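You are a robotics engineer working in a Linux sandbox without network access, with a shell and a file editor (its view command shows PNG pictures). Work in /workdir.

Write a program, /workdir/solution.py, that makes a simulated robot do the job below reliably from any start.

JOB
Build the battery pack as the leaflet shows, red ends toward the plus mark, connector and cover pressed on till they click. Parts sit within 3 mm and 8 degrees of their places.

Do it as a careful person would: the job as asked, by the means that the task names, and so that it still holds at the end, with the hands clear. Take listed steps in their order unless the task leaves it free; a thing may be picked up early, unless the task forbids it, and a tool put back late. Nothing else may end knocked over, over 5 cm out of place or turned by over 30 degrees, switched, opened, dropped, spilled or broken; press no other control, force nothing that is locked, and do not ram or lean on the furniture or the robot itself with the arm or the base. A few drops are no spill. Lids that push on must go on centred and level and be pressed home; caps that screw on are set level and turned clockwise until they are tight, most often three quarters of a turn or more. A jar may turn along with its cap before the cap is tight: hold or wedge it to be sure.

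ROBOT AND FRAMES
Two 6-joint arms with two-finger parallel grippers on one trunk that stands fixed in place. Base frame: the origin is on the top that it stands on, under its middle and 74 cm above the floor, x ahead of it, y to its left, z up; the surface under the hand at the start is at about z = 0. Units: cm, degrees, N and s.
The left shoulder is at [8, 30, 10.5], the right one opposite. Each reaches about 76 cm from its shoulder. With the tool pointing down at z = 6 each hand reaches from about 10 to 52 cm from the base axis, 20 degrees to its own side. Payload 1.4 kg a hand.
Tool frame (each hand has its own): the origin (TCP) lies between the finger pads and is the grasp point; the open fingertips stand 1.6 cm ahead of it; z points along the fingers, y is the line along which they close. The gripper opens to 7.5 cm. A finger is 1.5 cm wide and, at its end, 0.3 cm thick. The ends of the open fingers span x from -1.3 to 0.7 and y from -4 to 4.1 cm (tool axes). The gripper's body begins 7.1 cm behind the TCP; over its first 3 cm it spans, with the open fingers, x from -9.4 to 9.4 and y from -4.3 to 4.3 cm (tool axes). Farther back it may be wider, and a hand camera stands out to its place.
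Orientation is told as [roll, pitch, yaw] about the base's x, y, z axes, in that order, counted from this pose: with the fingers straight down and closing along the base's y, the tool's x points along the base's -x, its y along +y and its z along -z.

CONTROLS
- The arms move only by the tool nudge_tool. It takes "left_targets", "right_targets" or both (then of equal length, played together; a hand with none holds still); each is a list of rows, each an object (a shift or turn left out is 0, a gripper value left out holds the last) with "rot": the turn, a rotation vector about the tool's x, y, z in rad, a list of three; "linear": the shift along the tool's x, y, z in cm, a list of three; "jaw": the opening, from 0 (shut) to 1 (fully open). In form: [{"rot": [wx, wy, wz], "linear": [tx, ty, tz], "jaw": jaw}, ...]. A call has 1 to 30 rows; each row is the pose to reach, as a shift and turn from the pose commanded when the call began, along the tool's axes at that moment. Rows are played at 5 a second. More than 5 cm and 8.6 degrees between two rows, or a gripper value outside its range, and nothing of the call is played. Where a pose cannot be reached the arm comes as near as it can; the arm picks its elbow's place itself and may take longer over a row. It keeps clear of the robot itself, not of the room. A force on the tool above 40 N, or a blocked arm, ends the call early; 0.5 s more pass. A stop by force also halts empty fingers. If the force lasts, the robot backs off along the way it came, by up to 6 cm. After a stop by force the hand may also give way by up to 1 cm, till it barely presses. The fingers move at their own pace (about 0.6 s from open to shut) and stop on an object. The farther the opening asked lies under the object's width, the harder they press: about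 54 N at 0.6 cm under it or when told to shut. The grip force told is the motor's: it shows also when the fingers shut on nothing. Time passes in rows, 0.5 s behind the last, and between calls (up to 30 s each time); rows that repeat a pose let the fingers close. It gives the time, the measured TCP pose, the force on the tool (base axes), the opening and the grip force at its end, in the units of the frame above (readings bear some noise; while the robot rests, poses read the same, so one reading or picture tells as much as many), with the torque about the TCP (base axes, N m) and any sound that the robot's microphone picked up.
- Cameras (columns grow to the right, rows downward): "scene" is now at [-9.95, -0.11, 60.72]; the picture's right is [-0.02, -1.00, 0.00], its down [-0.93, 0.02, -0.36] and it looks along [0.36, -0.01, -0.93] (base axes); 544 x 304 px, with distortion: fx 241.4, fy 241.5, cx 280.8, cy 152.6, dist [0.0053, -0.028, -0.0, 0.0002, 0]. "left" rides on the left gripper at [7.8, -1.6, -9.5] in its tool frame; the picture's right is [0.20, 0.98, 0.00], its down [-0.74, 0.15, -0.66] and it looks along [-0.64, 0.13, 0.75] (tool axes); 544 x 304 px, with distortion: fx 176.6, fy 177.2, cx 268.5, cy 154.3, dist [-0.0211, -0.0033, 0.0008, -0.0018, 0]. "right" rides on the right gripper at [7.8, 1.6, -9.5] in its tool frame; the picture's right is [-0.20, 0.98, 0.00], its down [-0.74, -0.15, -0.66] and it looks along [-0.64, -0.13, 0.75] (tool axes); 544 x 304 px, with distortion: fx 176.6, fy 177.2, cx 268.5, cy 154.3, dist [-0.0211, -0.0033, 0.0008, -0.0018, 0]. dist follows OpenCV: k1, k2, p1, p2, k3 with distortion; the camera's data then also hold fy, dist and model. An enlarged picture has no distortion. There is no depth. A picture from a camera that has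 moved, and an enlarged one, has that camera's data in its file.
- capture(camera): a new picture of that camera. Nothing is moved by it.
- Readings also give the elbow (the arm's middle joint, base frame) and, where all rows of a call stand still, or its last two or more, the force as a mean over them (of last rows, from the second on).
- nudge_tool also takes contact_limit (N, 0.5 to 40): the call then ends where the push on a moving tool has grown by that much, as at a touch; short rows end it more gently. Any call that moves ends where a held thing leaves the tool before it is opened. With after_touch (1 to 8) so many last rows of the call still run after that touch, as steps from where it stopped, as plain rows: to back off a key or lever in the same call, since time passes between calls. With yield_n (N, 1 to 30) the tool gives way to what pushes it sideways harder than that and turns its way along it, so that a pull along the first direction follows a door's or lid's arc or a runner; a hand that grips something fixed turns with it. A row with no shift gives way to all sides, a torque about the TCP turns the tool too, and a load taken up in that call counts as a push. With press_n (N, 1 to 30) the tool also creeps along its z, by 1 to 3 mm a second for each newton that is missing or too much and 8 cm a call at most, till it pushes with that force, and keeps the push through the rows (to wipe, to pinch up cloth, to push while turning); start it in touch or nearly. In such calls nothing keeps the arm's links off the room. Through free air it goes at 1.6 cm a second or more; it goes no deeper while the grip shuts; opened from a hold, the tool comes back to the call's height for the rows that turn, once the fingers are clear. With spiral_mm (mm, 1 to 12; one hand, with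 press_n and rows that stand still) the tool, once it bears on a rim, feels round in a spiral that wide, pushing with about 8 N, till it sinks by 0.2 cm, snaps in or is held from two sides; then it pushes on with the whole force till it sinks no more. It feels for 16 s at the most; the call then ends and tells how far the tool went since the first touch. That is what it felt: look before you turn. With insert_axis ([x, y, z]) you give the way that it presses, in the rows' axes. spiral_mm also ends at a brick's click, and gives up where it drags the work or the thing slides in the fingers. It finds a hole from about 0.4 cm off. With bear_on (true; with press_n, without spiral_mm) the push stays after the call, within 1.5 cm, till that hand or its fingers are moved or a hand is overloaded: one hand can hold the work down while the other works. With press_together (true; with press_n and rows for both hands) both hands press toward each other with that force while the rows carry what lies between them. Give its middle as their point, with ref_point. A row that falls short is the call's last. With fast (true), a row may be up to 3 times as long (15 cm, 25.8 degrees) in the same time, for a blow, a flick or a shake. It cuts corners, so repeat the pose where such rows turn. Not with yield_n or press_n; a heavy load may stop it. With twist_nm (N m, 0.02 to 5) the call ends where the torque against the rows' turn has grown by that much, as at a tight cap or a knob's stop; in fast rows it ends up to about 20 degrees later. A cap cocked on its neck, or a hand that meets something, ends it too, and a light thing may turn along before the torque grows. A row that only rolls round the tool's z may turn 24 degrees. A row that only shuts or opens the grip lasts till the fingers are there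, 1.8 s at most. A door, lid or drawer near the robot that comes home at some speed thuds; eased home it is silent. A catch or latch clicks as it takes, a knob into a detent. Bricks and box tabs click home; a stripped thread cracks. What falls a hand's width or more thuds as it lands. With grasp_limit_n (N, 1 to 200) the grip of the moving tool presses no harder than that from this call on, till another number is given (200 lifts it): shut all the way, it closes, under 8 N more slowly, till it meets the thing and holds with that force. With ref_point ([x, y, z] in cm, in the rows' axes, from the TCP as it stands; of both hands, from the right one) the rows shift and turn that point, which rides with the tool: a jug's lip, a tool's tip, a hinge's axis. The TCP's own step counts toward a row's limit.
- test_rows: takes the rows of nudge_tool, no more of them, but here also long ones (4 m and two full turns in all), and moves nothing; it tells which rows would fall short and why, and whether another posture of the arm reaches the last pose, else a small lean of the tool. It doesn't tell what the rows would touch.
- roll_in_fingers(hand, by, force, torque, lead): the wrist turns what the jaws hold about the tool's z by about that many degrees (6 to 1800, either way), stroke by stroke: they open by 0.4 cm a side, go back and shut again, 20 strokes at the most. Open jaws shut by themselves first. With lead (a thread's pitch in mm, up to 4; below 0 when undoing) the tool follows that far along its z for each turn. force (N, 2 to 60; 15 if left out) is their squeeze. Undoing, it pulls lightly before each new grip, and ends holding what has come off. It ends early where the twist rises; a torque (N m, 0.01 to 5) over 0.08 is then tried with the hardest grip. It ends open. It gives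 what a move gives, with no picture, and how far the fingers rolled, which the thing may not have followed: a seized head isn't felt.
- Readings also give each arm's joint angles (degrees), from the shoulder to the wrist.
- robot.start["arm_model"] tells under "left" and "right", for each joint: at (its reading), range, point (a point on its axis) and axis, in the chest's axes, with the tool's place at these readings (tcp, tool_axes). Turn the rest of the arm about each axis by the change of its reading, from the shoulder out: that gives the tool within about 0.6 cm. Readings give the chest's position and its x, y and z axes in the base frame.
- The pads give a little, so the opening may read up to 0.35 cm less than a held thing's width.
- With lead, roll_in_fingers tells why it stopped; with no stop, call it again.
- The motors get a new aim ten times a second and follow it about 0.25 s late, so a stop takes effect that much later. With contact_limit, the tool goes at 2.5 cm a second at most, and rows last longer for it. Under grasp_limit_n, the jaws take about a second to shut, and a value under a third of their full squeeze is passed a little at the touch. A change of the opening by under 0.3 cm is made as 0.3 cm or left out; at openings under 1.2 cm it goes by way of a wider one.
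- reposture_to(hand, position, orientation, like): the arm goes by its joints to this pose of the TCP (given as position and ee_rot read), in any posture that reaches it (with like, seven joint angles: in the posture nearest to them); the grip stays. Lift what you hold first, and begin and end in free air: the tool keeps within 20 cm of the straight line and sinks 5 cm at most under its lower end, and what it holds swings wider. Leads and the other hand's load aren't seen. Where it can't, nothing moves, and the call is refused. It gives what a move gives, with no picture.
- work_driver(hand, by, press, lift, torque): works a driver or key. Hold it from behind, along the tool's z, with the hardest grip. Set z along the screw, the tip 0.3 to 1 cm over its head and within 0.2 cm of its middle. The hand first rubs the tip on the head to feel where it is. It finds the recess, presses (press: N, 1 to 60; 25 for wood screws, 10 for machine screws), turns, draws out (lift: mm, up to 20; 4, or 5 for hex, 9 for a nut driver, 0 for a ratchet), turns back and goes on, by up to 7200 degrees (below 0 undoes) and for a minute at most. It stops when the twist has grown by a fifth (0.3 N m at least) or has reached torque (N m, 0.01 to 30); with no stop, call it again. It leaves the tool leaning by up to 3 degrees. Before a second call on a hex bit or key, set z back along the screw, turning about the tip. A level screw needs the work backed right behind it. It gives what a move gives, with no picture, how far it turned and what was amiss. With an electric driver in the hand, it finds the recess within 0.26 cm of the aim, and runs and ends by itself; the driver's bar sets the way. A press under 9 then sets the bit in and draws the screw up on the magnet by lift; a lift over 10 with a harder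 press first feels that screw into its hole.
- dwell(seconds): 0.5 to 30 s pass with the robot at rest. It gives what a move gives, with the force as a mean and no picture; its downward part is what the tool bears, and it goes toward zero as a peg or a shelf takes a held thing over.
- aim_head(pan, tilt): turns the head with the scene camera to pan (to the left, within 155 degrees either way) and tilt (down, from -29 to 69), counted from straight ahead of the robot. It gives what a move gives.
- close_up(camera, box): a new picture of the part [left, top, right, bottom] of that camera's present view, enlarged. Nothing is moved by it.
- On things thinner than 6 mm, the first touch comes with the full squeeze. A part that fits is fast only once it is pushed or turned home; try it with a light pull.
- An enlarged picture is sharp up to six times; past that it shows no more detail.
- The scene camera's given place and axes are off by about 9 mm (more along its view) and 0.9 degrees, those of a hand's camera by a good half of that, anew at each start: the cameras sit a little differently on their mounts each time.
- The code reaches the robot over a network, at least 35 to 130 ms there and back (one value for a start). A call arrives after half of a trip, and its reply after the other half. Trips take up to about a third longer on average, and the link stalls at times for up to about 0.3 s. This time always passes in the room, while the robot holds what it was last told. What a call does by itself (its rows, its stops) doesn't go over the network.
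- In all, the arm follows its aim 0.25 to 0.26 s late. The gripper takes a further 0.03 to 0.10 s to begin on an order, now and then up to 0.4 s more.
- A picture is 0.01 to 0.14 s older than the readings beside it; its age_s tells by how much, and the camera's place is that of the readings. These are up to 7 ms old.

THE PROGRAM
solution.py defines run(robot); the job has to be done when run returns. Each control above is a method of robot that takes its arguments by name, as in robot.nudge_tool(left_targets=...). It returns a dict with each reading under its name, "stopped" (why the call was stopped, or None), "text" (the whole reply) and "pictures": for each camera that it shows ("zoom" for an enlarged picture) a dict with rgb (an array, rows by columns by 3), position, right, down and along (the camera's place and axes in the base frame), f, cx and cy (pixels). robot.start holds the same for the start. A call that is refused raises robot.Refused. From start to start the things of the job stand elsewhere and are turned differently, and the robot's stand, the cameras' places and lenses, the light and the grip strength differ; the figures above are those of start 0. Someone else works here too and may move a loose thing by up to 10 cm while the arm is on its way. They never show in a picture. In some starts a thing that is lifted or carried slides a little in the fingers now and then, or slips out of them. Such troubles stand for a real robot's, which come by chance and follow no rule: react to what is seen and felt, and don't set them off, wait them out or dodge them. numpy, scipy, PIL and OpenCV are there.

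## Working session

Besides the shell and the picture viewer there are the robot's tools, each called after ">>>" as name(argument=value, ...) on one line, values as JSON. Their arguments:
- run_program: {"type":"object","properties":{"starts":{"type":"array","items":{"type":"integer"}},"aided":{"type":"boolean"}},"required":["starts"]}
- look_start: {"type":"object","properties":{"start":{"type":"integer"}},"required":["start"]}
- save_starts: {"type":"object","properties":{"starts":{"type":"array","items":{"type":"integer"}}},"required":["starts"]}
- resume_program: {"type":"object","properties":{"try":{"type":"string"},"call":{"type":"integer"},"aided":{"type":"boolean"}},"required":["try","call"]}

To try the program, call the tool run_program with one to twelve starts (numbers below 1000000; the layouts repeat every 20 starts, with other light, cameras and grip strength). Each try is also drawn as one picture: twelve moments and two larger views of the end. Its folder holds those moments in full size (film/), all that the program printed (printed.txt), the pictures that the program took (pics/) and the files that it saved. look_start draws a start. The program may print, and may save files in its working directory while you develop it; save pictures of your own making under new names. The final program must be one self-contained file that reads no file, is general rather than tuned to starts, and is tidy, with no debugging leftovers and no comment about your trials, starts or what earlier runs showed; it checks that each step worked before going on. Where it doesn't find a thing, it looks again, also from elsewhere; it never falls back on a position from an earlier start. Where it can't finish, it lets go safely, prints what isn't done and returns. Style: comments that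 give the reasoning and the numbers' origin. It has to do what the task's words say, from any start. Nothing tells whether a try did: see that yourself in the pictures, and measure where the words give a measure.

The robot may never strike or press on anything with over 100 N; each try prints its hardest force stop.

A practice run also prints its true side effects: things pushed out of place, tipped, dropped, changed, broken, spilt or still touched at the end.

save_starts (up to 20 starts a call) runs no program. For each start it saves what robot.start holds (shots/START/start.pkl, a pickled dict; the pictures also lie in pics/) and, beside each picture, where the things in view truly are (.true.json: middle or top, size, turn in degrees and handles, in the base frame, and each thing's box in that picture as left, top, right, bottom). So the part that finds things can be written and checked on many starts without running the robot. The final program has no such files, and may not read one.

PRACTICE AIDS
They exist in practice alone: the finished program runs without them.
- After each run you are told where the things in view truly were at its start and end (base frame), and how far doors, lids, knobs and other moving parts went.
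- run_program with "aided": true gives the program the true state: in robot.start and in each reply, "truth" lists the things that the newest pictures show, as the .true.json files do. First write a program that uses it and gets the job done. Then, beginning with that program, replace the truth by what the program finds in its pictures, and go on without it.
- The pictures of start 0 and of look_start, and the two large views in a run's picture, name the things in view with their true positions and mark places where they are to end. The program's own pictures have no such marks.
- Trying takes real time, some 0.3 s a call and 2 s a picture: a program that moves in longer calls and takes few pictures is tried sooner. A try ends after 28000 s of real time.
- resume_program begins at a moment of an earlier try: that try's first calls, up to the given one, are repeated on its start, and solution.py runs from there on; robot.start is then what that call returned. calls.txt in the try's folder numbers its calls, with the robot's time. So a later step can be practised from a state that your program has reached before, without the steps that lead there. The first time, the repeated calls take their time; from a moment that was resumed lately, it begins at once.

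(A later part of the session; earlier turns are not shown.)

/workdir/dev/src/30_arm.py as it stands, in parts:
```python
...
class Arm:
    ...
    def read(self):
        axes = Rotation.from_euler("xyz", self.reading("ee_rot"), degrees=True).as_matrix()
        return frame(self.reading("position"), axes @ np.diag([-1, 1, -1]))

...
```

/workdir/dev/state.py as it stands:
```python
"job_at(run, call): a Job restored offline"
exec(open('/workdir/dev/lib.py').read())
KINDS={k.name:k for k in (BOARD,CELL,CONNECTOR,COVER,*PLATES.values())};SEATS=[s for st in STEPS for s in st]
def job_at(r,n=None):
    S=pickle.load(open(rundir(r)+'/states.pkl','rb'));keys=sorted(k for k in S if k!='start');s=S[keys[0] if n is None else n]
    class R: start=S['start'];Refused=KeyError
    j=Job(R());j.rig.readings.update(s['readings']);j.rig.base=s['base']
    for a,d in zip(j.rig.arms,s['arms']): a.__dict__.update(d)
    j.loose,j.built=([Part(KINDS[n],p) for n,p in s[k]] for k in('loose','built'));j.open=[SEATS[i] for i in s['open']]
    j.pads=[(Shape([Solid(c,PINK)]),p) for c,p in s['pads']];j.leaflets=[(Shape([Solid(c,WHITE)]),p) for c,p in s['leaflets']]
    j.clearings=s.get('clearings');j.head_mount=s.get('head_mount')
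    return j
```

```bash
cd /workdir; for s in 72 68 58; do echo == $s; grep -v "identify\|survey\|fitted" runs/042_start$s/notes.txt | grep -B9 -A2 -m1 TROUBLE | cut -c1-190; done; echo == 44; awk '/plan .* cover/{c=1} c' runs/042_start44/notes.txt | grep -v "identify\|survey\|fitted\|press" | cut -c1-170 | head -12; echo; cat runs/042*/notes.txt | grep " last " | sed 's/.*last //; s/ plate//' | awk '{print $1, substr($2,2)}' | sort -k1,1 -k2,2n | awk '{a[$1]=a[$1] " " $2} END{for(k in a) print k, substr(a[k],1,70)}'; cat runs/042*/notes.txt | grep -c FREE; grep trimmed runs/042*/notes.txt | grep -v start72 | cut -c1-120 | head
```

```text
== 72
[59]    sighted [0.63, 0.64] [-0.25 -0.06 -0.   -0.39  0.71 -0.24]
[62]    last board q0.52 n214 [-0.16 -0.02  0.   -0.15  0.26  0.35]
[64]    sound -0.28
[68]    gap 0 -> 0.38 60.3
[69]    load q0.53 [-0.15  0.04  0.   -0.02  0.   -0.28] 
[70] place right board t=113
[72]    load q0.50 [ 0.01 -0.01  0.   -0.    0.01  0.08] 
[72]    miss [0.18 0.15 2.33]
[73]    ! nudge_tool stopped in row 4 (right hand): the held thing left the tool; the commanded pose is now the measured one
[74] TROUBLE the board has slipped out of the fingers
[88] comb t=158
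[101] plan left board [ 4.81 -1.02  0.9 ] grasp [0.52 0.   1.8 ] [-0.14  0.   -0.99] seat [2.4 0.  2.1]
== 68
[431]    ! nudge_tool heard: snap
[431]    press [ 0.02 -0.01 -0.25  0.52 -1.53 -0.19] [0.1, -0.3, 16.4]
[433] plan right cover [9.86 4.81 0.66] grasp [-2.52  0.    1.37] [ 0.14 -0.   -0.99] detour seat [-22.    2.    0.6]
[433] pick right cover t=650
[436]    sighted [1.0, 1.0] [-0.07  0.14 -0.17 -0.32  0.05 -0.14]
[441]    last cover q1.00 n184 [-0.01  0.06 -0.05 -0.18  0.03 -0.07]
[444]    gap 0 -> 5.83 50.6
[445]    load q0.93 [ 0.05 -0.01  0.    0.    0.03 -0.  ] 
[446]    ! nudge_tool stopped in row 5 (right hand): the held thing left the tool; the commanded pose is now the measured one
[447] TROUBLE the cover has slipped out of the fingers
[461] plan right cover [10.02  4.58  0.64] grasp [-6.52  0.    1.37] [ 0.14 -0.   -0.99] detour seat [-22.    8.    0.6]
[461] pick right cover t=691
== 58
[136]    miss [0.01 0.26 2.03]
[139]    load q1.00 [-0.   -0.   -0.   -0.    0.    0.01] 
[139]    miss [0.01 0.03 0.02]
[142] left [-0.19  0.08  0.26 -0.17  0.1   0.22] 0 0
[143]    gap 1.19 -> 1.19 0.1
[146]    fit134 looks_seated white plate q0.97 n69 [-0.22  0.    0.43 -0.   12.22 -0.01  0.01]
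[146] seated white plate [-0.22  0.    0.43 -0.   12.22 -0.01] 0.97
[152]    felt 0.59
[159]    gap 0 -> 0.29 57.8
[159] TROUBLE the white plate doesn't sit in its seat
[160] set_down left t=250
[165]    gap 2.59 -> 2.59 0.1
== 44
[505] plan left cover [ 9.42 15.34  0.61] grasp [-0.52  0.    1.37] [ 0.14 -0.   -0.99] seat [0.  0.  2.7]
[505] pick left cover t=758
[509]    sighted [1.0, 1.0] [-0.01 -0.12 -0.13  0.52  0.04  0.22]
[515]    last cover q1.00 n215 [-0.05 -0.05 -0.1   0.04  0.01  0.02]
[518]    gap 0 -> 5.82 59.0
[519]    load q0.96 [ 0.01 -0.   -0.   -0.01 -0.03  0.09] 
[520] place left cover t=777
[522]    load q0.95 [ 0.    0.   -0.   -0.01 -0.01 -0.  ] 
[522]    miss [0.14 0.18 1.04]
[525]    load q0.95 [ 0.    0.   -0.   -0.01 -0.01 -0.  ] 
[525]    miss [0.06 0.03 0.05]
[535] left [-0.03 -0.06  0.24 -0.34 -0.4   0.04] 0 0

cell  0.52 0.53 0.55 0.55 0.56 0.56 0.56 0.56 0.56 0.57 0.58 0.59 0.59 0.59
board  0.21 0.35 0.52 0.55 0.56 0.60 0.61 0.61 0.62 0.63 0.63 0.69 0.69 0.70
red  0.49 0.54 0.57 0.59 0.60 0.60 0.61 0.61 0.61 0.67 0.68
white  0.48 0.49 0.52 0.52 0.53 0.54 0.54 0.54 0.55 0.58 0.58 0.58 0.62 0.63
connector  0.02 0.43 0.76 0.79 0.79 0.81 0.82 0.82 0.82 0.82 0.82 0.82 0.83 0.84
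cover  0.93 0.98 1.00 1.00 1.00 1.00 1.00 1.00 1.00 1.00 1.00 1.00 1.00
blue  0.39 0.46 0.52 0.54 0.54 0.55 0.57 0.57 0.59 0.64 0.67
4
runs/042_start44/notes.txt:[233]    trimmed [-0.05 -0.12 -0.23 -0.24  0.24 -0.01]
runs/042_start44/notes.txt:[344]    trimmed [ 0.14 -0.16  0.22 -0.31 -0.39  0.06]
runs/042_start61/notes.txt:[162]    trimmed [ 0.11  0.06  0.3   0.31 -0.46 -0.18]
runs/042_start61/notes.txt:[188]    trimmed [ 0.14  0.15  0.31  0.36 -0.53 -0.01]
runs/042_start62/notes.txt:[98]    trimmed [-0.05 -0.08 -0.32 -0.21 -0.07  0.19]
runs/042_start62/notes.txt:[196]    trimmed [-0.03 -0.03 -0.44 -0.24  0.79 -0.08]
runs/042_start62/notes.txt:[204]    trimmed [-0.18 -0.   -0.35 -0.38  1.44  0.02]
runs/042_start62/notes.txt:[212]    trimmed [-0.09 -0.01 -0.35 -0.34  1.45 -0.1 ]
```

```bash
cd /workdir; grep -v "identify\|survey\|fitted" runs/042_start62/notes.txt | awk -F'[][]' '$2>=176 && $2<=222' | cut -c1-150; grep -B3 -A6 "last connector q0.02" runs/042*/notes.txt -h | grep -v identify | cut -c1-150; cat > /tmp/a.py <<'E'
exec(open('/workdir/dev/state.py').read())
j=job_at('042_start44')
print(j.rig.arms[0].linkage.range.T)
E
OMP_NUM_THREADS=1 python3 /tmp/a.py
```

```text
[180]    last white plate q0.54 n90 [ 0.47  0.16  0.   -0.    0.01  4.75]
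[182]    sound -0.14
[185]    gap 0 -> 0.27 58.9
[186]    load q0.56 [-0.12  0.13 -0.    0.01 -0.   -0.56] 
[187] place right white plate t=292
[189]    load q0.86 [ 0.27 -0.11  0.   -0.    0.   -1.17] FREE
[189]    miss [0.26 0.31 2.11]
[196]    trimmed [-0.03 -0.03 -0.44 -0.24  0.79 -0.08]
[197]    load q0.97 [ 0.39 -0.    0.   -0.   -0.    0.01] 
[197]    miss [0.56 0.03 0.51]
[204]    trimmed [-0.18 -0.   -0.35 -0.38  1.44  0.02]
[205]    load q0.97 [-0. -0.  0. -0. -0.  0.] 
[205]    miss [0.3  0.03 0.46]
[212]    trimmed [-0.09 -0.01 -0.35 -0.34  1.45 -0.1 ]
[215] left [-0.41 -0.32  0.98  0.51 -0.94  0.63] 0 0
[217]    load q0.97 [ 0.   -0.    0.   -0.   -0.    0.01] 
[217]    miss [0.31 0.31 0.03]
[376] pick right connector t=584
[379]    sighted [0.99, 0.99] [  -0.18   -0.07   -0.     -0.66   -0.06 -179.89]
[382]    last connector q0.02 n131 [ 0.31  0.28 -0.   -0.   -0.   -0.22]
[383] plan right connector [ -2.48 -23.47   0.8 ] grasp [-0.73  0.    1.71] [ 0.28 -0.   -0.96] seat [  0.   -12.35   2.  ]
[383] pick right connector t=599
[385]    sighted [0.0] [-0.09  1.02  0.    0.01  0.    1.39]
[390] plan right connector [ -5.83 -27.23   0.8 ] grasp [0.3 0.  1.7] [ 0.  0. -1.] seat [  0.   -12.35   2.  ]
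[[-148.  -88.    2.  -88.    2. -118.]
 [ 173.  118.  175.   88.  178.  118.]]
```

```bash
cd /workdir; ls; wc -l dev/src/*; cat mk.sh; cat dev/src/00_head.py dev/src/10_shapes.py
```

```text
__pycache__
dev
mk.sh
mont.py
notes.txt
pics
res.sh
runs
shots
solution.py
start0
   81 dev/src/00_head.py
  253 dev/src/10_shapes.py
  239 dev/src/20_vision.py
  168 dev/src/25_search.py
  293 dev/src/30_arm.py
  731 dev/src/40_job.py
 1765 total
#!/bin/bash
cd /workdir; if [ "$1" = final ]; then cat dev/src/*.py | sed '/^ *note(/d' > solution.py; else cat dev/src/*.py dev/hooks.py $1 > solution.py; fi; python3 -m py_compile solution.py
"""Builds the battery pack: board, four contact plates, six cells, connector, cover.

The seats leave about half a millimetre of play and the arms are read some millimetres
wrong, so nothing is placed by the readings alone. Shape models of the jig and the parts
are fitted to the edges in enlarged pictures; the hand camera then tells where the held
part stands over its seat, and the arm is corrected until both agree.

All poses are 4 x 4 matrices in the jig's frame: origin on the table under the middle of
the case, z up, y along the case toward the minus mark. Units: cm, degrees, N.
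"""
import contextlib
import functools
import itertools
import re

import cv2
import numpy as np
from scipy.optimize import linear_sum_assignment
from scipy.spatial import ConvexHull
from scipy.spatial.transform import Rotation

X, Y, Z = np.eye(3)
HERE = np.eye(4)
inv = np.linalg.inv
norm = np.linalg.norm


class Trouble(Exception):
    """A step didn't come out as it should."""


# ---------------------------------------------------------------------------- geometry

def frame(at=(0, 0, 0), axes=np.eye(3)):
    """The pose (or stack of poses) with this origin and these axes as columns."""
    pose = np.tile(np.eye(4), np.broadcast_shapes(np.shape(at)[:-1], np.shape(axes)[:-2]) + (1, 1))
    pose[..., :3, :3], pose[..., :3, 3] = axes, at
    return pose


def turn(vector):
    """The pose that turns by this rotation vector."""
    return frame(axes=Rotation.from_rotvec(np.radians(vector)).as_matrix())


def carry(pose, points):
    """Points of a pose's frame, told in the frame around it."""
    if pose.ndim == 3:
        return points @ pose[:, :3, :3].transpose(0, 2, 1) + pose[:, None, :3, 3]
    return points @ pose[:3, :3].T + pose[:3, 3]


def shifted(pose, by):
    """The pose moved by a vector of the frame around it."""
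    return frame(by) @ pose


def displaced(step, pivot):
    """The motion that shifts by step[:3] and turns by step[3:], in and about a pivot pose."""
    return pivot @ frame(step[:3]) @ turn(step[3:]) @ inv(pivot)


def between(a, b):
    """Shift and turn, in the outer frame's axes, that bring pose a to pose b."""
    turning = Rotation.from_matrix((b @ inv(a))[..., :3, :3]).as_rotvec(degrees=True)
    return np.concatenate([b[..., :3, 3] - a[..., :3, 3], turning], -1)


def moved(pose, step):
    """The pose shifted and turned (about its own origin) in the outer frame's axes."""
    step = np.asarray(step, float)
    return frame(pose[..., :3, 3] + step[..., :3], (turn(step[..., 3:]) @ pose)[..., :3, :3])


def unit(v):
    return v / np.maximum(norm(v, axis=-1, keepdims=True), 1e-9)


def angle(a, b):
    return np.degrees(np.arccos(np.clip(unit(a) @ unit(b), -1, 1)))


# ------------------------------------------------------------------------------ shapes

# Colours of upward faces as the cameras show them, with the table counted as 1, 1, 1.
TABLE, WHITE, STEEL = (1, 1, 1), (1.15, 1.2, 1.3), (1, 1, 1.05)
BLACK, DARK, PINK = (.33, .34, .38), (.2, .2, .22), (1.08, .84, 1.01)
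JIG_BLUE, BLUE, RED = (.2, .6, 1), (.35, .5, 1.04), (1.02, .32, .31)
TEAL, GREEN, YELLOW, OCHRE = (.32, .85, .85), (.33, .58, .44), (1.15, .88, .25), (.6, .45, .13)


class Solid:
    """A convex piece of one colour, its edges rounded by radius.

    A print lies flat on another piece and hides nothing; a plain piece shows its outline only.
    """

    def __init__(self, corners, colour, radius=0., is_print=False, plain=False):
        corners = np.array(corners, float)
        self.corners, self.colour = corners, np.array(colour, float)
        self.radius, self.is_print, self.plain = radius, is_print, plain or is_print
        hull = ConvexHull(corners)
        _, first, face = np.unique(np.round(hull.equations, 4) + 0., axis=0,
                                   return_index=True, return_inverse=True)
        self.planes, face = hull.equations[first], face.ravel()
        self.triangles, self.normals = corners[hull.simplices], hull.equations[:, :3]
        self.edges = []         # both ends and the normals of both faces
        for i, (triangle, neighbours) in enumerate(zip(hull.simplices, hull.neighbors)):
            for k, j in enumerate(neighbours):
                if face[i] < face[j]:
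                    self.edges.append([*corners[np.delete(triangle, k)],
                                       self.planes[face[i], :3], self.planes[face[j], :3]])


def box(x, y, z, colour, **options):
    return Solid(list(itertools.product(x, y, z)), colour, **options)


def centred(size, colour, **options):
    return box(*[(-s / 2, s / 2) for s in size], colour, **options)


def prism(axis, span, middle, radius, colour, sides=24, **options):
    """A cylinder along one axis; middle holds its other two coordinates."""
    ring = [(middle[0] + radius * np.cos(a), middle[1] + radius * np.sin(a))
            for a in np.linspace(0, 2 * np.pi, sides, endpoint=False)]
    return Solid([np.insert(p, axis, s) for p in ring for s in span], colour, **options)


def rod(a, b, radius):
    """A rough cylinder between two points."""
    along = unit(np.subtract(b, a))
    across = unit(np.cross(along, (.6, .7, .4)))
    ring = radius * Rotation.from_rotvec(np.arange(8)[:, None] * np.pi / 4 * along).apply(across)
    return Solid(np.vstack([a + ring, b + ring]), BLACK)


class Shape:
    """A rigid thing made of solids."""

    def __init__(self, solids):
        self.solids, self.bulk = solids, [s for s in solids if not s.is_print]
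        corners = np.vstack([s.corners for s in self.bulk])
        self.low, self.high = corners.min(0), corners.max(0)
        self.size = self.high - self.low
        self.box = np.array(list(itertools.product(*zip(self.low, self.high))))
        most = max(len(s.planes) for s in self.bulk)
        self.planes = np.array([np.resize(s.planes, (most, 4)) for s in self.bulk], np.float32)
        self.colours = np.array([s.colour for s in self.bulk])
        ordered = self.bulk + [s for s in solids if s.is_print]
        self.edges = np.array([e for s in ordered for e in s.edges])
        self.owner = np.array([i for i, s in enumerate(ordered) for _ in s.edges])
        self.edge_colour = np.array([s.colour for s in ordered])[self.owner]
        self.edge_radius = np.array([s.radius for s in ordered])[self.owner]
        self.edge_plain = np.array([s.plain for s in ordered])[self.owner]

    def skin(self):
        """Points spread evenly over the outside: places, normals, colours, area of each."""
        triangles = np.vstack([s.triangles for s in self.solids])
        normals = np.vstack([s.normals for s in self.solids])
        colours = np.array([s.colour for s in self.solids for _ in s.triangles])
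        sides = triangles[:, 1:] - triangles[:, :1]
        areas = np.cumsum(norm(np.cross(sides[:, 0], sides[:, 1]), axis=1)) / 2
        count = 900
        face = np.searchsorted(areas, (np.arange(count) + .5) / count * areas[-1])
        share = np.arange(count)[:, None] * (.7549, .5698) % 1         # an even sequence
        share = np.where(share.sum(1, keepdims=True) > 1, 1 - share, share)
        points = triangles[face, 0] + np.einsum("nk,nki->ni", share, sides[face])
        lifted = np.c_[points + .002 * normals[face], np.ones(count)]
        bare = np.all([(lifted @ s.planes.T).max(1) > 0 for s in self.solids], 0)
        return points[bare], normals[face][bare], colours[face][bare], areas[-1] / count

    def clearance(self, pose, points, far=3.):
        """How far points lie outside the shape; from `far` on, outside its box."""
        local = carry(inv(pose), points)
        room = np.maximum(self.low - local, local - self.high).max(-1)
        near = room < far
        inside = local[near].astype(np.float32)
        room[near] = np.min([(inside @ s[:, :3].T + s[:, 3]).max(1) for s in self.planes], 0)
        return room

    def cast(self, pose, eye, rays, skip=None):
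        """Distance, colour and normal where rays meet the shape; skip names a solid for each ray."""
        depth, (colour, normal) = np.full(len(rays), np.inf), np.zeros((2, len(rays), 3))
        eye, rays = carry(inv(pose), eye), rays @ pose[:3, :3] + 1e-9
        ends = (np.array([self.low, self.high])[:, None] - eye) / rays
        near = np.flatnonzero(np.maximum(ends.min(0).max(1), 0) <= ends.max(0).min(1))
        if not len(near):
            return depth, colour, normal
        solids, faces, _ = self.planes.shape
        flat = self.planes.transpose(1, 0, 2).reshape(-1, 4)
        slope = (flat[:, :3] @ rays[near].T.astype(np.float32)).reshape(faces, solids, -1)
        slope[slope == 0] = 1e-9
        meet = -(flat @ np.append(eye, 1).astype(np.float32)).reshape(faces, solids, 1) / slope
        entries = np.where(slope < 0, meet, -np.inf)
        enter, leave = entries.max(0), np.where(slope > 0, meet, np.inf).min(0)
        enter[(enter > leave) | (enter < 0)] = np.inf
        index = np.arange(len(near))
        if skip is not None:
            own = skip[near] < solids
            enter[skip[near][own], index[own]] = np.inf
        solid = enter.argmin(0)
        normal[near] = self.planes[solid, entries[:, solid, index].argmax(0), :3] @ pose[:3, :3].T
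        depth[near], colour[near] = enter[solid, index], self.colours[solid]
        return depth, colour, normal


def lit(colour, normal, rays=None, ground=None):
    """The light comes from above: upright faces show about half as bright. Seen at a
    grazing angle a face mirrors the shaded ground behind it (Schlick's rule)."""
    colour = colour * (.5 + .5 * np.clip(normal[:, 2:], -.3, 1))
    if ground is None:
        return colour
    mirrored = (1 - np.abs(np.sum(normal * rays, 1, keepdims=True))) ** 5
    return colour + mirrored * (.8 * ground - colour)


# The jig and the case, measured from enlarged pictures taken all round them.
JIG_TOP, FLOOR, RIM = 1.02, 1.2, 2.1
RIB_X, CHANNEL_PITCH, PLATE_PITCH = -.372, 2.2, 7.1
BOARD_X, SOCKET_Y, SOCKET_RIM = 2.4, -12.35, 1.7


def rib(x, y, top=RIM, lead=(1, 1, 1, 1)):
    """A wall of the case, with a lead-in of 0.09 x 0.14 on its -x, +x, -y, +y sides."""
    x, y, cut = sorted(x), sorted(y), .09 * np.array(lead)
    crest = (x[0] + cut[0], x[1] - cut[1]), (y[0] + cut[2], y[1] - cut[3]), (top,)
    return Solid([*itertools.product(x, y, (FLOOR, top - .14)), *itertools.product(*crest)], BLACK)


def jig_shape():
    ink = (JIG_TOP, JIG_TOP + .003)
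    solids = [box((-5.08, 4.35), (-14.49, 14.49), (0, JIG_TOP), JIG_BLUE, radius=.25, plain=True),
              box((-4.77, -3.37), (-11.453, -9.853), ink, RED, is_print=True),
              box((-3.946, -3.546), (10.257, 11.091), ink, WHITE, is_print=True),
              box((-2.95, 2.95), (-13.25, 11.2), (JIG_TOP, FLOOR), BLACK),
              box((1.975, 2.105), (-10.9, 10.9), (FLOOR, 1.88), BLACK)]
    solids += [prism(2, ink, (x, y), .304, STEEL, sides=16, is_print=True)
               for x in (-4.518, 3.785) for y in (-13.92, 13.92)]
    for x in RIB_X + CHANNEL_PITCH * np.arange(-1, 2):
        for y in PLATE_PITCH * np.arange(-1, 2):
            solids.append(rib((x - .154, x + .154), (y - 3.312, y + 3.312)))
    for s in (-1, 1):
        inward = (s > 0, s < 0)
        solids += [rib((2.7 * s, 2.95 * s), (-11.2, 11.2), lead=inward + (0, 0)),
                   rib((-2.7, 2.7), (10.9 * s, 11.2 * s), lead=(0, 0) + inward),
                   rib((2.105, 2.7), (6.06 * s, 6.675 * s), lead=(0, 0) + inward)]
        for t in (-1, 1):
            solids += [rib((1.2 * s, 1.8 * s), SOCKET_Y + t * np.array([.636, .848]),
                           SOCKET_RIM, (0, 0, t > 0, t < 0)),
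                       rib((1.835 * s, 2.047 * s), SOCKET_Y + t * np.array([.3, .6]),
                           SOCKET_RIM, inward + (0, 0))]
    return Shape(solids)


# Every part has its origin in its middle, x along its length and z up as it is built in;
# the fingers close along its y. The red end of a cell and of the cover is at +x.

def board_shape():
    chips = [box((x - w / 2, x + w / 2), (-.225, .225), (-h / 2, h / 2), DARK, radius=.02)
             for x, w, h in ((0, 1.2, 1), (2.4, .7, .6), (-2.4, .7, .6), (4.5, .9, .5), (-4.5, .9, .5))]
    return Shape([centred((12, .2, 1.8), GREEN, radius=.03), *chips])


def plate_shape(colour):
    return Shape([centred((4.5, .34, 1.8), colour, radius=.04),
                  centred((3.4, .39, .7), STEEL, plain=True)])


def cell_shape():
    return Shape([prism(0, (-3.2, 2.1), (0, 0), .91, TEAL),
                  prism(0, (2.1, 3.145), (0, 0), .91, RED),
                  prism(0, (3.145, 3.25), (0, 0), .38, STEEL, plain=True),
                  prism(0, (-3.22, -3.2), (0, 0), .65, STEEL, plain=True)])


def connector_shape():
    slots = [box((x - .046, x + .046), (-.44, .44), (.8, .805), OCHRE, is_print=True)
             for x in .45 * np.arange(-3, 4)]
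    return Shape([centred((3.6, 1.2, 1.6), YELLOW, radius=.1, plain=True), *slots])


def cover_shape():
    return Shape([centred((22.4, 5.89, 1.2), BLACK, radius=.04, plain=True),
                  box((-8, 4.03), (-2.005, 2.005), (.6, .605), WHITE, is_print=True),
                  box((8.02, 10.03), (-2.51, 2.51), (.6, .605), RED, is_print=True)])


JIG = jig_shape()
CASE = Shape([solid for solid in JIG.solids if tuple(solid.colour) == BLACK])
BED = Shape([solid for solid in JIG.solids if solid not in CASE.solids])
TABLE_TOP = Shape([box((-200, 200), (-200, 200), (-1, 0), TABLE)]), HERE


# The hand in its tool frame, measured from its own camera's pictures at several openings.
TIP, TIP_X = 1.6, (-.85, .25)
TIP_MIDDLE = np.array([np.mean(TIP_X), 0, TIP])


def finger_section(side, gap, height, inner, outer):
    """Corners of a finger at a height over its tip; the far edge leans back by 41 degrees."""
    return [(x, side * (gap / 2 + y + .03 * height), TIP - height)
            for x in (TIP_X[0] - .87 * height, TIP_X[1] + .01 * height) for y in (inner, outer)]


@functools.lru_cache(64)
def fingers_shape(gap):
    solids = []
    for side in (-1, 1):
        for start, end, radius in (((.08, 0, .15), (6.6, 0, .15), 0),               # pad
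                                   ((0, .1, .31), (6.6, .1, 1.23), .07),            # blade
                                   ((2.76, .12, .7), (6.6, .12, 2.15), .07)):       # root
            solids.append(Solid(finger_section(side, gap, *start) + finger_section(side, gap, *end),
                                BLACK, radius=radius, plain=True))
    return Shape(solids)


def hand_points(gap):
    """Points on the fingers' outside, and on the gripper's body, camera and wrist."""
    fingers = [np.linspace(*finger_section(side, gap, height, 0, thick)[1::2], 5)
               for side in (-1, 1) for height, thick in ((0, .31), (.6, .41), (1.2, .52), (2, .65),
                                                         (2.76, .78), (4.5, 1.4), (6.6, 2.15))]
    ring = turn(np.arange(0, 360, 30)[:, None] * Z)[:, :3, 0]
    body = [ring * radius + (-4.4, 0, z) for radius, z in ((5, -7.1), (5.5, -12), (7, -17), (5, -24))]
    body.append(list(itertools.product((-9.4, .6, 6.5, 9.4), (-3.5, 0, 3.5), (-7.6, -11))))
    return np.vstack(fingers), np.vstack(body)


# The head's mast and the arms' feet, in the base frame. The robot keeps itself off the
# feet's plates as if they were as high as the first joint.
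ROBOT = Shape([prism(2, (0, 1.5), (0, 0), 5.7, BLACK, 12), rod((0, 0, 0), (-4, 0, 30), 3.6),
               *[rod((6, y, 0), (6, y, 14), 5.5) for y in (-30, 30)],
               *[box((2.3, 9.7), (y - 10.2, y + 10.2), (0, 6.4), BLACK) for y in (-30, 30)]])
```

```bash
cd /workdir; cat dev/src/20_vision.py dev/src/25_search.py
```

```text
# ------------------------------------------------------------------- fitting to pictures

def camera_pose(picture):
    """The pose of a camera in the base frame, as the robot reads it."""
    axes = np.array([picture[k] for k in ("right", "down", "along")]).T
    return frame(picture["position"], Rotation.from_matrix(axes).as_matrix())


def chroma(colour):
    """Red-green and yellow-blue content, whatever the brightness."""
    r, g, b = np.moveaxis(colour, -1, 0)
    return np.stack([r - g, (r + g) / 2 - b], -1) / ((r + g + b)[..., None] / 3 + .08)


def contrast(step):
    """A colour step with its brightness counted down: shadows change that the most."""
    return step - .5 * step.mean(-1, keepdims=True)


def table_colour(picture):
    """The table fills most of any wide picture, so the commonest bright colour is its own."""
    pixels = picture["rgb"][::3, ::3].reshape(-1, 3).astype(float)
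    pixels = pixels[pixels.sum(1) > np.percentile(pixels.sum(1), 40)]
    colour, tints = np.median(pixels, 0), chroma(pixels / 255)
    for width in (.15, .08, .04, .04):
        colour = np.median(pixels[norm(tints - chroma(colour / 255), axis=1) < width], 0)
    return colour


def lens(picture):
    return np.array([[picture["f"], 0, picture["cx"]], [0, picture["f"], picture["cy"]], [0, 0, 1]])


def stitched(tiles):
    """Enlarged pictures joined into one. Each has its own exposure, so each is made as
    bright as those before it where they overlap."""
    f = max(tile["f"] for tile in tiles)
    corners = np.array([inv(lens(tile)) @ (u, v, 1) for tile in tiles
                        for u, v in ((0, 0), np.subtract(tile["rgb"].shape[1::-1], 1))])[:, :2] * f
    cx, cy = -corners.min(0)
    size = tuple(np.ptp(corners, axis=0).astype(int) + 1)
    joined = {"f": f, "cx": cx, "cy": cy, "rgb": np.zeros((*size[::-1], 3), np.float32)}
    for tile in tiles:
        warp, rgb = (lens(joined) @ inv(lens(tile)))[:2], tile["rgb"].astype(np.float32)
        inside = cv2.warpAffine(np.ones(rgb.shape[:2]), warp, size, flags=cv2.INTER_NEAREST) > 0
        new = cv2.warpAffine(rgb, warp, size, flags=cv2.INTER_CUBIC, borderMode=cv2.BORDER_REPLICATE)[inside]
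        old = joined["rgb"][inside]
        fair = (np.maximum(new, old).max(1) < 250) & (np.minimum(new, old).max(1) > 10)
        joined["rgb"][inside] = new * (old[fair].sum() + 1) / (new[fair].sum() + 1)
    return joined


class View:
    """One picture without distortion, its colours divided by the table's."""

    def __init__(self, picture, white, pose):
        self.f, self.centre = picture["f"], np.array([picture["cx"], picture["cy"]])
        self.image = (picture["rgb"] / white).astype(np.float32)
        self.size = np.array(self.image.shape[1::-1])
        self.pose = pose

    @property
    def eye(self):
        return self.pose[:3, 3]

    def rays(self, pixels):
        local = np.concatenate([(pixels - self.centre) / self.f, np.ones_like(pixels[..., :1])], -1)
        return unit(local) @ self.pose[:3, :3].T

    def project(self, points):
        local = carry(inv(self.pose), points)
        return self.f * local[..., :2] / np.maximum(local[..., 2:], 1e-3) + self.centre

    def shows(self, pixels, margin=2):
        return ((pixels > margin) & (pixels < self.size - 1 - margin)).all(-1)

    def sample(self, pixels, blur=.7):
        image = cv2.GaussianBlur(self.image, (0, 0), blur)
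        pixels = pixels.astype(np.float32)
        return cv2.remap(image, pixels[..., 0], pixels[..., 1], cv2.INTER_LINEAR,
                         borderMode=cv2.BORDER_REPLICATE)


def cast_all(things, eye, rays):
    """Distance and colour at which rays first meet any of the (shape, pose) pairs."""
    depth, colour = np.full(len(rays), np.inf), np.ones((len(rays), 3))
    for shape, pose in things:
        d, c, normal = shape.cast(pose, eye, rays)
        colour[d < depth] = lit(c, normal)[d < depth]
        depth = np.minimum(depth, d)
    return depth, colour


def outline(shape, pose, view, others, spacing):
    """Points on the edges that the view should show.

    Gives the points, the edge's normal in the picture, the colours expected before and
    behind the edge along that normal, and whether it is a crease between two seen faces.
    """
    eye = view.eye
    ends, normals = carry(pose, shape.edges[:, :2]), shape.edges[:, 2:] @ pose[:3, :3].T
    facing = np.einsum("eki,ei->ek", normals, unit(eye - ends.mean(1)))
    order = np.argsort(-facing, axis=1)
    normals = np.take_along_axis(normals, order[..., None], 1)
    crease = facing.min(1) > 0
    smooth = shape.edge_plain | (np.sum(normals[:, 0] * normals[:, 1], 1) > .9)
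    wanted = (facing.max(1) > 0) & ~(crease & smooth)
    along = ends[:, 1] - ends[:, 0]
    sight = ends.mean(1) - eye
    pixels = view.f * norm(np.cross(along, unit(sight)), axis=1) / norm(sight, axis=1)
    count = np.where(wanted & (pixels > 1.5), np.clip(np.round(pixels / spacing), 1, 200), 0)
    count = count.astype(int)
    e = np.repeat(np.arange(len(count)), count)
    share = (np.arange(len(e)) - np.repeat(np.cumsum(count) - count, count) + .5) / count[e]
    points = ends[e, 0] + along[e] * share[:, None]
    seen = view.shows(view.project(points))
    e, points = e[seen], points[seen]
    front, back, along, crease = normals[e, 0], normals[e, 1], unit(along[e]), crease[e]
    # 'out' leads across the line of sight, away from the face that is turned to the camera.
    out = unit(np.cross(points - eye, along))
    out *= np.sign(np.sum(out * (back - front * np.sum(front * back, 1)[:, None]), 1))[:, None]
    bulge = np.where(crease[:, None], unit(front + back), out)
    points = points + shape.edge_radius[e, None] * (bulge - front - back)
    distance = norm(points - eye, axis=1)
    rays = unit(points + out * (distance / view.f * .7)[:, None] - eye)
    depth, behind = cast_all(others, eye, rays)
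    own_depth, *own = shape.cast(pose, eye, rays, skip=shape.owner[e])
    behind = np.where((own_depth < depth)[:, None], lit(*own, rays, behind), behind)
    before = lit(shape.edge_colour[e], front, rays, behind)
    behind[crease] = lit(shape.edge_colour[e], back, rays, behind)[crease]
    seen = np.minimum(depth, own_depth) > distance * (1 - 3 / view.f) - .02
    seen &= norm(behind - before, axis=1) > .12 * norm(behind + before, axis=1) / 2
    tangent = unit(view.project(points + .01 * along) - view.project(points))
    normal = tangent[:, ::-1] * (1, -1)
    side = np.sum(normal * (view.project(points + .01 * out) - view.project(points)), 1)
    return [a[seen] for a in (points, normal * np.sign(side)[:, None], before, behind, crease)]


def edge_candidates(view, pixels, normal, before, behind, reach):
    """Places along each normal (in pixels) where the picture has the expected colour step,
    each with a score from 0 to 1."""
    step = max(1., reach / 14)
    offsets = step * np.arange(-np.ceil(reach / step) - 3, np.ceil(reach / step) + 3.5)
    line = pixels[:, None] + normal[:, None] * offsets[:, None]
    aside = normal[:, None, ::-1] * (1.5, -1.5)
    strips = view.sample(np.vstack([line - aside, line, line + aside]), .7 * step)
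    profile = strips.reshape(3, *line.shape[:2], 3).mean(0)
    rise = contrast(profile[:, 2:] - profile[:, :-2])
    strength = norm(rise, axis=2)
    low, mid, high = strength[:, 1:-3], strength[:, 2:-2], strength[:, 3:-1]
    place = offsets[3:-3] + step * .5 * (low - high) / np.minimum(low - 2 * mid + high, -1e-6)
    agree = np.einsum("nki,ni->nk", unit(rise[:, 2:-2]), unit(contrast(behind - before)))
    # Under 0.012 a step is grain; from 0.05 on (a tenth of the case's grey) it is sure.
    score = ((mid >= low) & (mid > high)) * np.clip((mid - .012) / .04, 0, 1)
    score *= np.clip(agree, 0, 1) ** 3 * view.shows(line[:, 3:-3], 1)
    for side, colour in ((profile[:, 1:-5], before), (profile[:, 5:-1], behind)):
        expected = chroma(colour)[:, None]
        score *= np.exp(-.5 * (norm(chroma(side) - expected, axis=2)
                               / (.25 + .3 * norm(expected, axis=2))) ** 2)
    best = np.argsort(-score, axis=1)[:, :6]
    return np.take_along_axis(place, best, 1), np.take_along_axis(score, best, 1)


class Fit:
    """The pose of a shape in some views, found from a guess that may be off by `spread`.

    spread holds three shifts and three turns, in and about the pivot pose. `quality` is the
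    share of the expected edges that were found and `error` the spread that remains.
    Blur and glare swell an outline, which would make a thin part seem much nearer; so that
    swelling is a seventh unknown.
    """

    def __init__(self, shape, guess, views, others, spread, pivot=None, reaches=(10, 4, 2.5)):
        self.pivot = frame(guess[:3, 3]) if pivot is None else pivot
        self.spread = np.append(spread, .02)
        self.step, self.pose = np.zeros(7), guess
        self.quality, self.count, self.error = 0., 0, self.spread
        for stage, reach in enumerate(reaches):
            found = [self.measure(shape, view, others, reach) for view in views]
            found = [f for f in found if f]
            if not found:
                self.quality = 0.
                return
            lever, place, score = (np.vstack(column) for column in zip(*found))
            self.solve(lever, place, score, reach, search=stage == 0 and reach > 5)
            self.pose = displaced(self.step[:6], self.pivot) @ guess

    def measure(self, shape, view, others, reach):
        """For each edge point: its pixels per unit of step, and its candidates."""
        points, normal, before, behind, crease = outline(shape, self.pose, view, others, 4 + reach / 5)
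        if len(points) < 4:
            return None
        pixels = view.project(points)
        pivot = self.pivot @ frame(self.step[:3])
        lever = [np.sum((view.project(carry(displaced(1e-3 * axis, pivot), points)) - pixels)
                        * normal, 1) * 1e3 for axis in np.eye(6)]
        lever.append(~crease * view.f / norm(points - view.eye, axis=1))
        pixels = pixels + normal * (lever[6] * self.step[6])[:, None]
        return np.array(lever).T, *edge_candidates(view, pixels, normal, before, behind, reach)

    def solve(self, lever, place, score, reach, search):
        """Pulls the edges to their candidates, ever more narrowly."""
        prior = np.diag(1 / self.spread ** 2)
        # Neighbouring points share their errors, so many of them count for little more.
        worth = min(1., 150 / len(lever))

        def pull(step, width):
            miss = place - (lever @ step)[:, None]
            weight = score * np.exp(-.5 * (miss / width) ** 2)
            return miss, weight, weight.sum(1)

        def merit(step, width):
            total = self.step + step
            return worth * np.log(.1 + pull(step, width)[2]).sum() - .5 * total @ prior @ total

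        def settle(step, widths):
            for width in widths:
                miss, weight, total = pull(step, width)
                trust = worth * total / (total + .1) / max(width / 2, .4) ** 2
                stiffness = lever.T @ (lever * trust[:, None]) + prior
                aim = (weight * miss).sum(1) / (total + 1e-9)
                step = step + np.linalg.solve(
                    stiffness, lever.T @ (trust * aim) - prior @ (self.step + step))
            return step, stiffness

        last = max(.7, reach / 8)
        starts = [(np.zeros(7), reach / 2)]
        if search:      # a likely wrong neighbour is ruled out by trying many starting poses
            trials = np.random.default_rng(0).normal(size=(400, 7)) * self.spread
            ranked = sorted(trials, key=lambda trial: -merit(trial, reach / 5))
            starts += [(trial, reach / 4) for trial in ranked[:8]]
        results = [settle(step, np.geomspace(width, last, 10)) for step, width in starts]
        step, stiffness = max(results, key=lambda result: merit(result[0], last))
        self.step = self.step + step
        self.count = len(lever)
        self.quality = np.mean(pull(step, max(last, 1.))[2] > .15)
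        self.error = np.sqrt(np.diag(inv(stiffness)))



# ------------------------------------------------------------------- searching pictures

def ramp(value, nought, one):
    return np.clip((value - nought) / (one - nought), 0, 1)


class Search:
    """Finds things in a view by their colours, wherever they rest on the supports."""

    def __init__(self, view, supports):
        self.view, self.supports, self.maps = view, supports, {}
        self.open = (view.image.max(2) > 0).astype(np.float32)
        image = cv2.GaussianBlur(view.image, (0, 0), .7)
        self.tint = chroma(image)
        # The light falls off in shadows and toward the picture's rim, so brightness is taken
        # from the table and the mats nearby. In blue they are alike and white stands out most.
        small = cv2.resize(image, None, fx=1 / 8, fy=1 / 8, interpolation=cv2.INTER_AREA)
        ground = np.min([norm(chroma(small) - chroma(np.array(c)), axis=2) for c in (TABLE, PINK)], 0)
        bare = ((ground < .06) & (small[..., 2] > .55)).astype(np.float32)
        sums = [cv2.GaussianBlur(a, (0, 0), view.f / 100) + 1e-3 for a in (bare * small[..., 2], bare)]
        self.bright = image[..., 2] / cv2.resize(sums[0] / sums[1], tuple(view.size))

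    def hide(self, things):
        """Leaves out the parts of the picture that known things cover."""
        for shape, pose in things:
            for solid in shape.bulk:
                pixels = self.view.project(carry(pose, solid.corners))
                if np.abs(pixels).max() < 1e4:      # all of it is in front of the camera
                    cv2.fillConvexPoly(self.open, cv2.convexHull(np.round(pixels).astype(np.int32)), 0)

    def likeness(self, colour):
        """From 0 to 1 for each pixel. Thin things mix with their ground, so half the
        colour's strength is enough where the hue is right."""
        if colour not in self.maps:
            wanted = chroma(np.array(colour, np.float32))
            if norm(wanted) > .2:
                share = self.tint @ wanted / (wanted @ wanted)
                aside = self.tint @ (wanted[::-1] * (1, -1)) / (wanted @ wanted)
                alike = ramp(share, .25, .55) * np.exp(-(aside / np.maximum(share, .25) / .35) ** 2)
            else:
                shade = (.62, .48) if colour[1] < .5 else (1.08, 1.18)
                alike = ramp(norm(self.tint - wanted, axis=2), .3, .15) * ramp(self.bright, *shade)
            self.maps[colour] = alike.astype(np.float32)
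        return self.maps[colour]

    def match(self, colour, points):
        """How like the colour the points look, and whether they can be seen at all."""
        pixels = self.view.project(points).astype(np.float32)
        return [cv2.remap(image, pixels, None, cv2.INTER_LINEAR)
                for image in (self.likeness(colour), self.open)]

    def score(self, shape, key, poses, thinning=1):
        """For each pose: the area that has its expected colour, less what fails to and
        what spills over the outline; and the same as a share of the whole."""
        points, normals, colours, area = shape.skin
        normals = normals[::thinning] @ poses[:, :3, :3].transpose(0, 2, 1)
        points, colours = carry(poses, points[::thinning]), colours[::thinning]
        facing = np.einsum("nki,ni->nk", normals, unit(self.view.eye - poses[:, :3, 3]))
        right = whole = 1e-6
        for colour in set(map(tuple, colours)) - {STEEL, DARK, OCHRE}:      # mirrors and fine lines
            own = (colours == colour).all(1)
            weight = np.maximum(facing[:, own], 0) * area * thinning
            if colour == WHITE:         # it shows grey but on upward faces
                weight *= normals[:, own, 2] > .7
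            alike, seen = self.match(colour, points[:, own])
            right = right + (weight * seen * alike).sum(1)
            whole = whole + (weight * (.3 + .7 * seen)).sum(1)
        # Of two points over each other beside the thing, one lies outside its outline.
        steps = [s for s in itertools.product(np.linspace(-1, 1, 5), repeat=2) if 1 in np.abs(s)]
        rings = [(shape.low + shape.high) / 2 + np.insert(steps, 2, level, 1) * (shape.size / 2 + (.45, .45, 0))
                 for level in (-1, 1)]
        spill = np.minimum(*[np.multiply(*self.match(key, carry(poses, ring))) for ring in rings])
        share = right / whole - .7 * spill.mean(1)
        return whole * (share - .35), share

    def climb(self, shape, key, pose):
        """The best pose near a rough one, by random steps that take after the best ones."""
        random, free = np.random.default_rng(0), np.eye(6)[[0, 1, 5]]
        length = shape.size[0]
        scatter = np.diag([.2 + length / 8, .2 + min(shape.size[1:]) / 8, 60 / length]) ** 2
        axes = frame(axes=np.c_[pose[:3, 0], np.cross(Z, pose[:3, 0]), Z])
        free[:, :3] = free[:, :3] @ axes[:3, :3].T
        for thinning in (3,) * 7 + (1,) * 3:
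            steps = random.multivariate_normal(np.zeros(3), scatter, 48)
            best = steps[np.argsort(-self.score(shape, key, moved(pose, steps @ free), thinning)[0])[:8]]
            pose, scatter = moved(pose, best.mean(0) @ free), .3 * scatter + .7 * best.T @ best / len(best)
        return *np.ravel(self.score(shape, key, pose[None])), pose

    def find(self, shape, key, region):
        """Upright poses and their shares, the best first. key is the colour that gives the
        thing away; region tells which places are worth a look."""
        random, eye = np.random.default_rng(0), self.view.eye
        pixels = random.permutation(np.argwhere(self.likeness(key) * self.open > .5))[:40000]
        rays = self.view.rays(pixels[:, ::-1].astype(float))
        rays = rays[rays[:, 2] < -.15]
        ground = eye + rays * cast_all(self.supports, eye, rays)[0][:, None]
        worth = region(ground)
        rays, ground = rays[worth], ground[worth]
        if not len(rays):
            return []
        # Each square centimetre that shows the colour gets the same number of guesses.
        _, square, count = np.unique(np.round(ground[:, :2]), axis=0, return_inverse=True,
                                     return_counts=True)
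        pick = random.choice(len(rays), int(np.clip(150 * len(count), 3000, 20000)),
                             p=1 / count[square.ravel()] / len(count))
        rays, ground = rays[pick], ground[pick]
        # A guess puts a point of the thing's top on a pixel's ray, at any turn.
        points, normals, colours, _ = shape.skin
        marks = points[(colours == key).all(1) & (normals[:, 2] > .5)]
        marks = marks[random.integers(len(marks), size=len(pick))]
        height = ground[:, 2] + marks[:, 2] - shape.low[2]
        poses = (frame(eye + rays * ((height - eye[2]) / rays[:, 2])[:, None])
                 @ turn(random.uniform(0, 360, (len(pick), 1)) * Z) @ frame(-marks))
        # It rests on what lies under its middle, which the ray may have passed over.
        under = np.max([np.where(s.clearance(p, poses[:, :3, 3] * (1, 1, 0)) < .01, 2 * p[2, 3], 0)
                        for s, p in self.supports], 0)
        poses = shifted(poses, rays * ((under - ground[:, 2]) / rays[:, 2])[:, None])
        merit = np.concatenate([self.score(shape, key, batch, 7)[1]
                                for batch in np.array_split(poses, len(poses) // 3000 + 1)])
        enough, found, best = max(.15, merit.max() / 2), [], []
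        while merit.max() >= enough and len(found) < 24:
            pose = poses[merit.argmax()]
            same = norm(poses[:, :3, 3] - pose[:3, 3], axis=1) < shape.size[0] / 3
            merit[same & (poses[:, :3, 0] @ pose[:3, 0] > .7)] = -1
            found.append(self.climb(shape, key, pose))
        for _, share, pose in sorted(found, key=lambda f: -f[0]):
            if share > .3 and all(shape.clearance(other, carry(pose, points[::10])).mean() > .5
                                  for other, _ in best):
                best.append((pose, share))
        return sorted(best, key=lambda b: -b[1])

    def patches(self, mask, height, bridged):
        """Outlines of the large areas in a mask, as they would lie at a height."""
        mask = (mask * self.open).astype(np.uint8)
        bridged = int(bridged * self.view.f / norm(self.view.eye))
        for operation, size in ((cv2.MORPH_OPEN, 5), (cv2.MORPH_CLOSE, bridged)):
            mask = cv2.morphologyEx(mask, operation, np.ones((size, size)))
        for contour in cv2.findContours(mask, cv2.RETR_EXTERNAL, cv2.CHAIN_APPROX_NONE)[0]:
            rays = self.view.rays(contour[:, 0].astype(float))
            yield (self.view.eye + rays * (height - self.view.eye[2]) / rays[:, 2:])[:, :2]

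    def clearings(self, points):
        """How far each point of a 1 cm grid on the table lies from all that isn't bare table."""
        bare = (norm(self.tint, axis=2) < .07) & (self.bright > .75) & (self.bright < 1.12)
        bare = cv2.erode(cv2.medianBlur((bare * self.open).astype(np.uint8), 3), np.ones((7, 7)))
        seen = cv2.remap(bare, self.view.project(points).astype(np.float32), None, cv2.INTER_NEAREST)
        return cv2.distanceTransform(np.pad(seen, 1), cv2.DIST_L2, 5)[1:-1, 1:-1]

    def pads(self):
        """The pink mats that parts lie on, as boxes half a centimetre high."""
        for points in self.patches(self.likeness(PINK) > .6, .4, 3):
            middle, size, yaw = cv2.minAreaRect(points.astype(np.float32))
            if min(size) > 2 and max(size) > 8:
                yield Shape([centred((*size, .5), PINK)]), frame((*middle, .25)) @ turn(yaw * Z)

    def leaflets(self):
        """Keep-out wedges for the white boards that stand behind the work. They are 26 cm
        high and lean back by 30 degrees or more; their white begins 0.7 cm off the foot."""
        paper = (np.abs(self.tint[..., 0]) < .1) & (self.tint[..., 1] < -.04) & (self.bright > .85)
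        for points in self.patches(paper, 0, 1):
            foot = np.percentile(points[:, 0], 2) - .7
            if foot > JIG.high[0] and np.ptp(points[:, 0]) > 20:
                sides = points[points[:, 0] < foot + 12, 1]
                yield Shape([Solid([(x, y, z) for y in (sides.min() - 6, sides.max() + 6)
                                    for x, z in ((foot, 0), (foot + 12, 26), (foot + 30, 26), (foot + 30, 0))],
                                   WHITE)]), HERE
```

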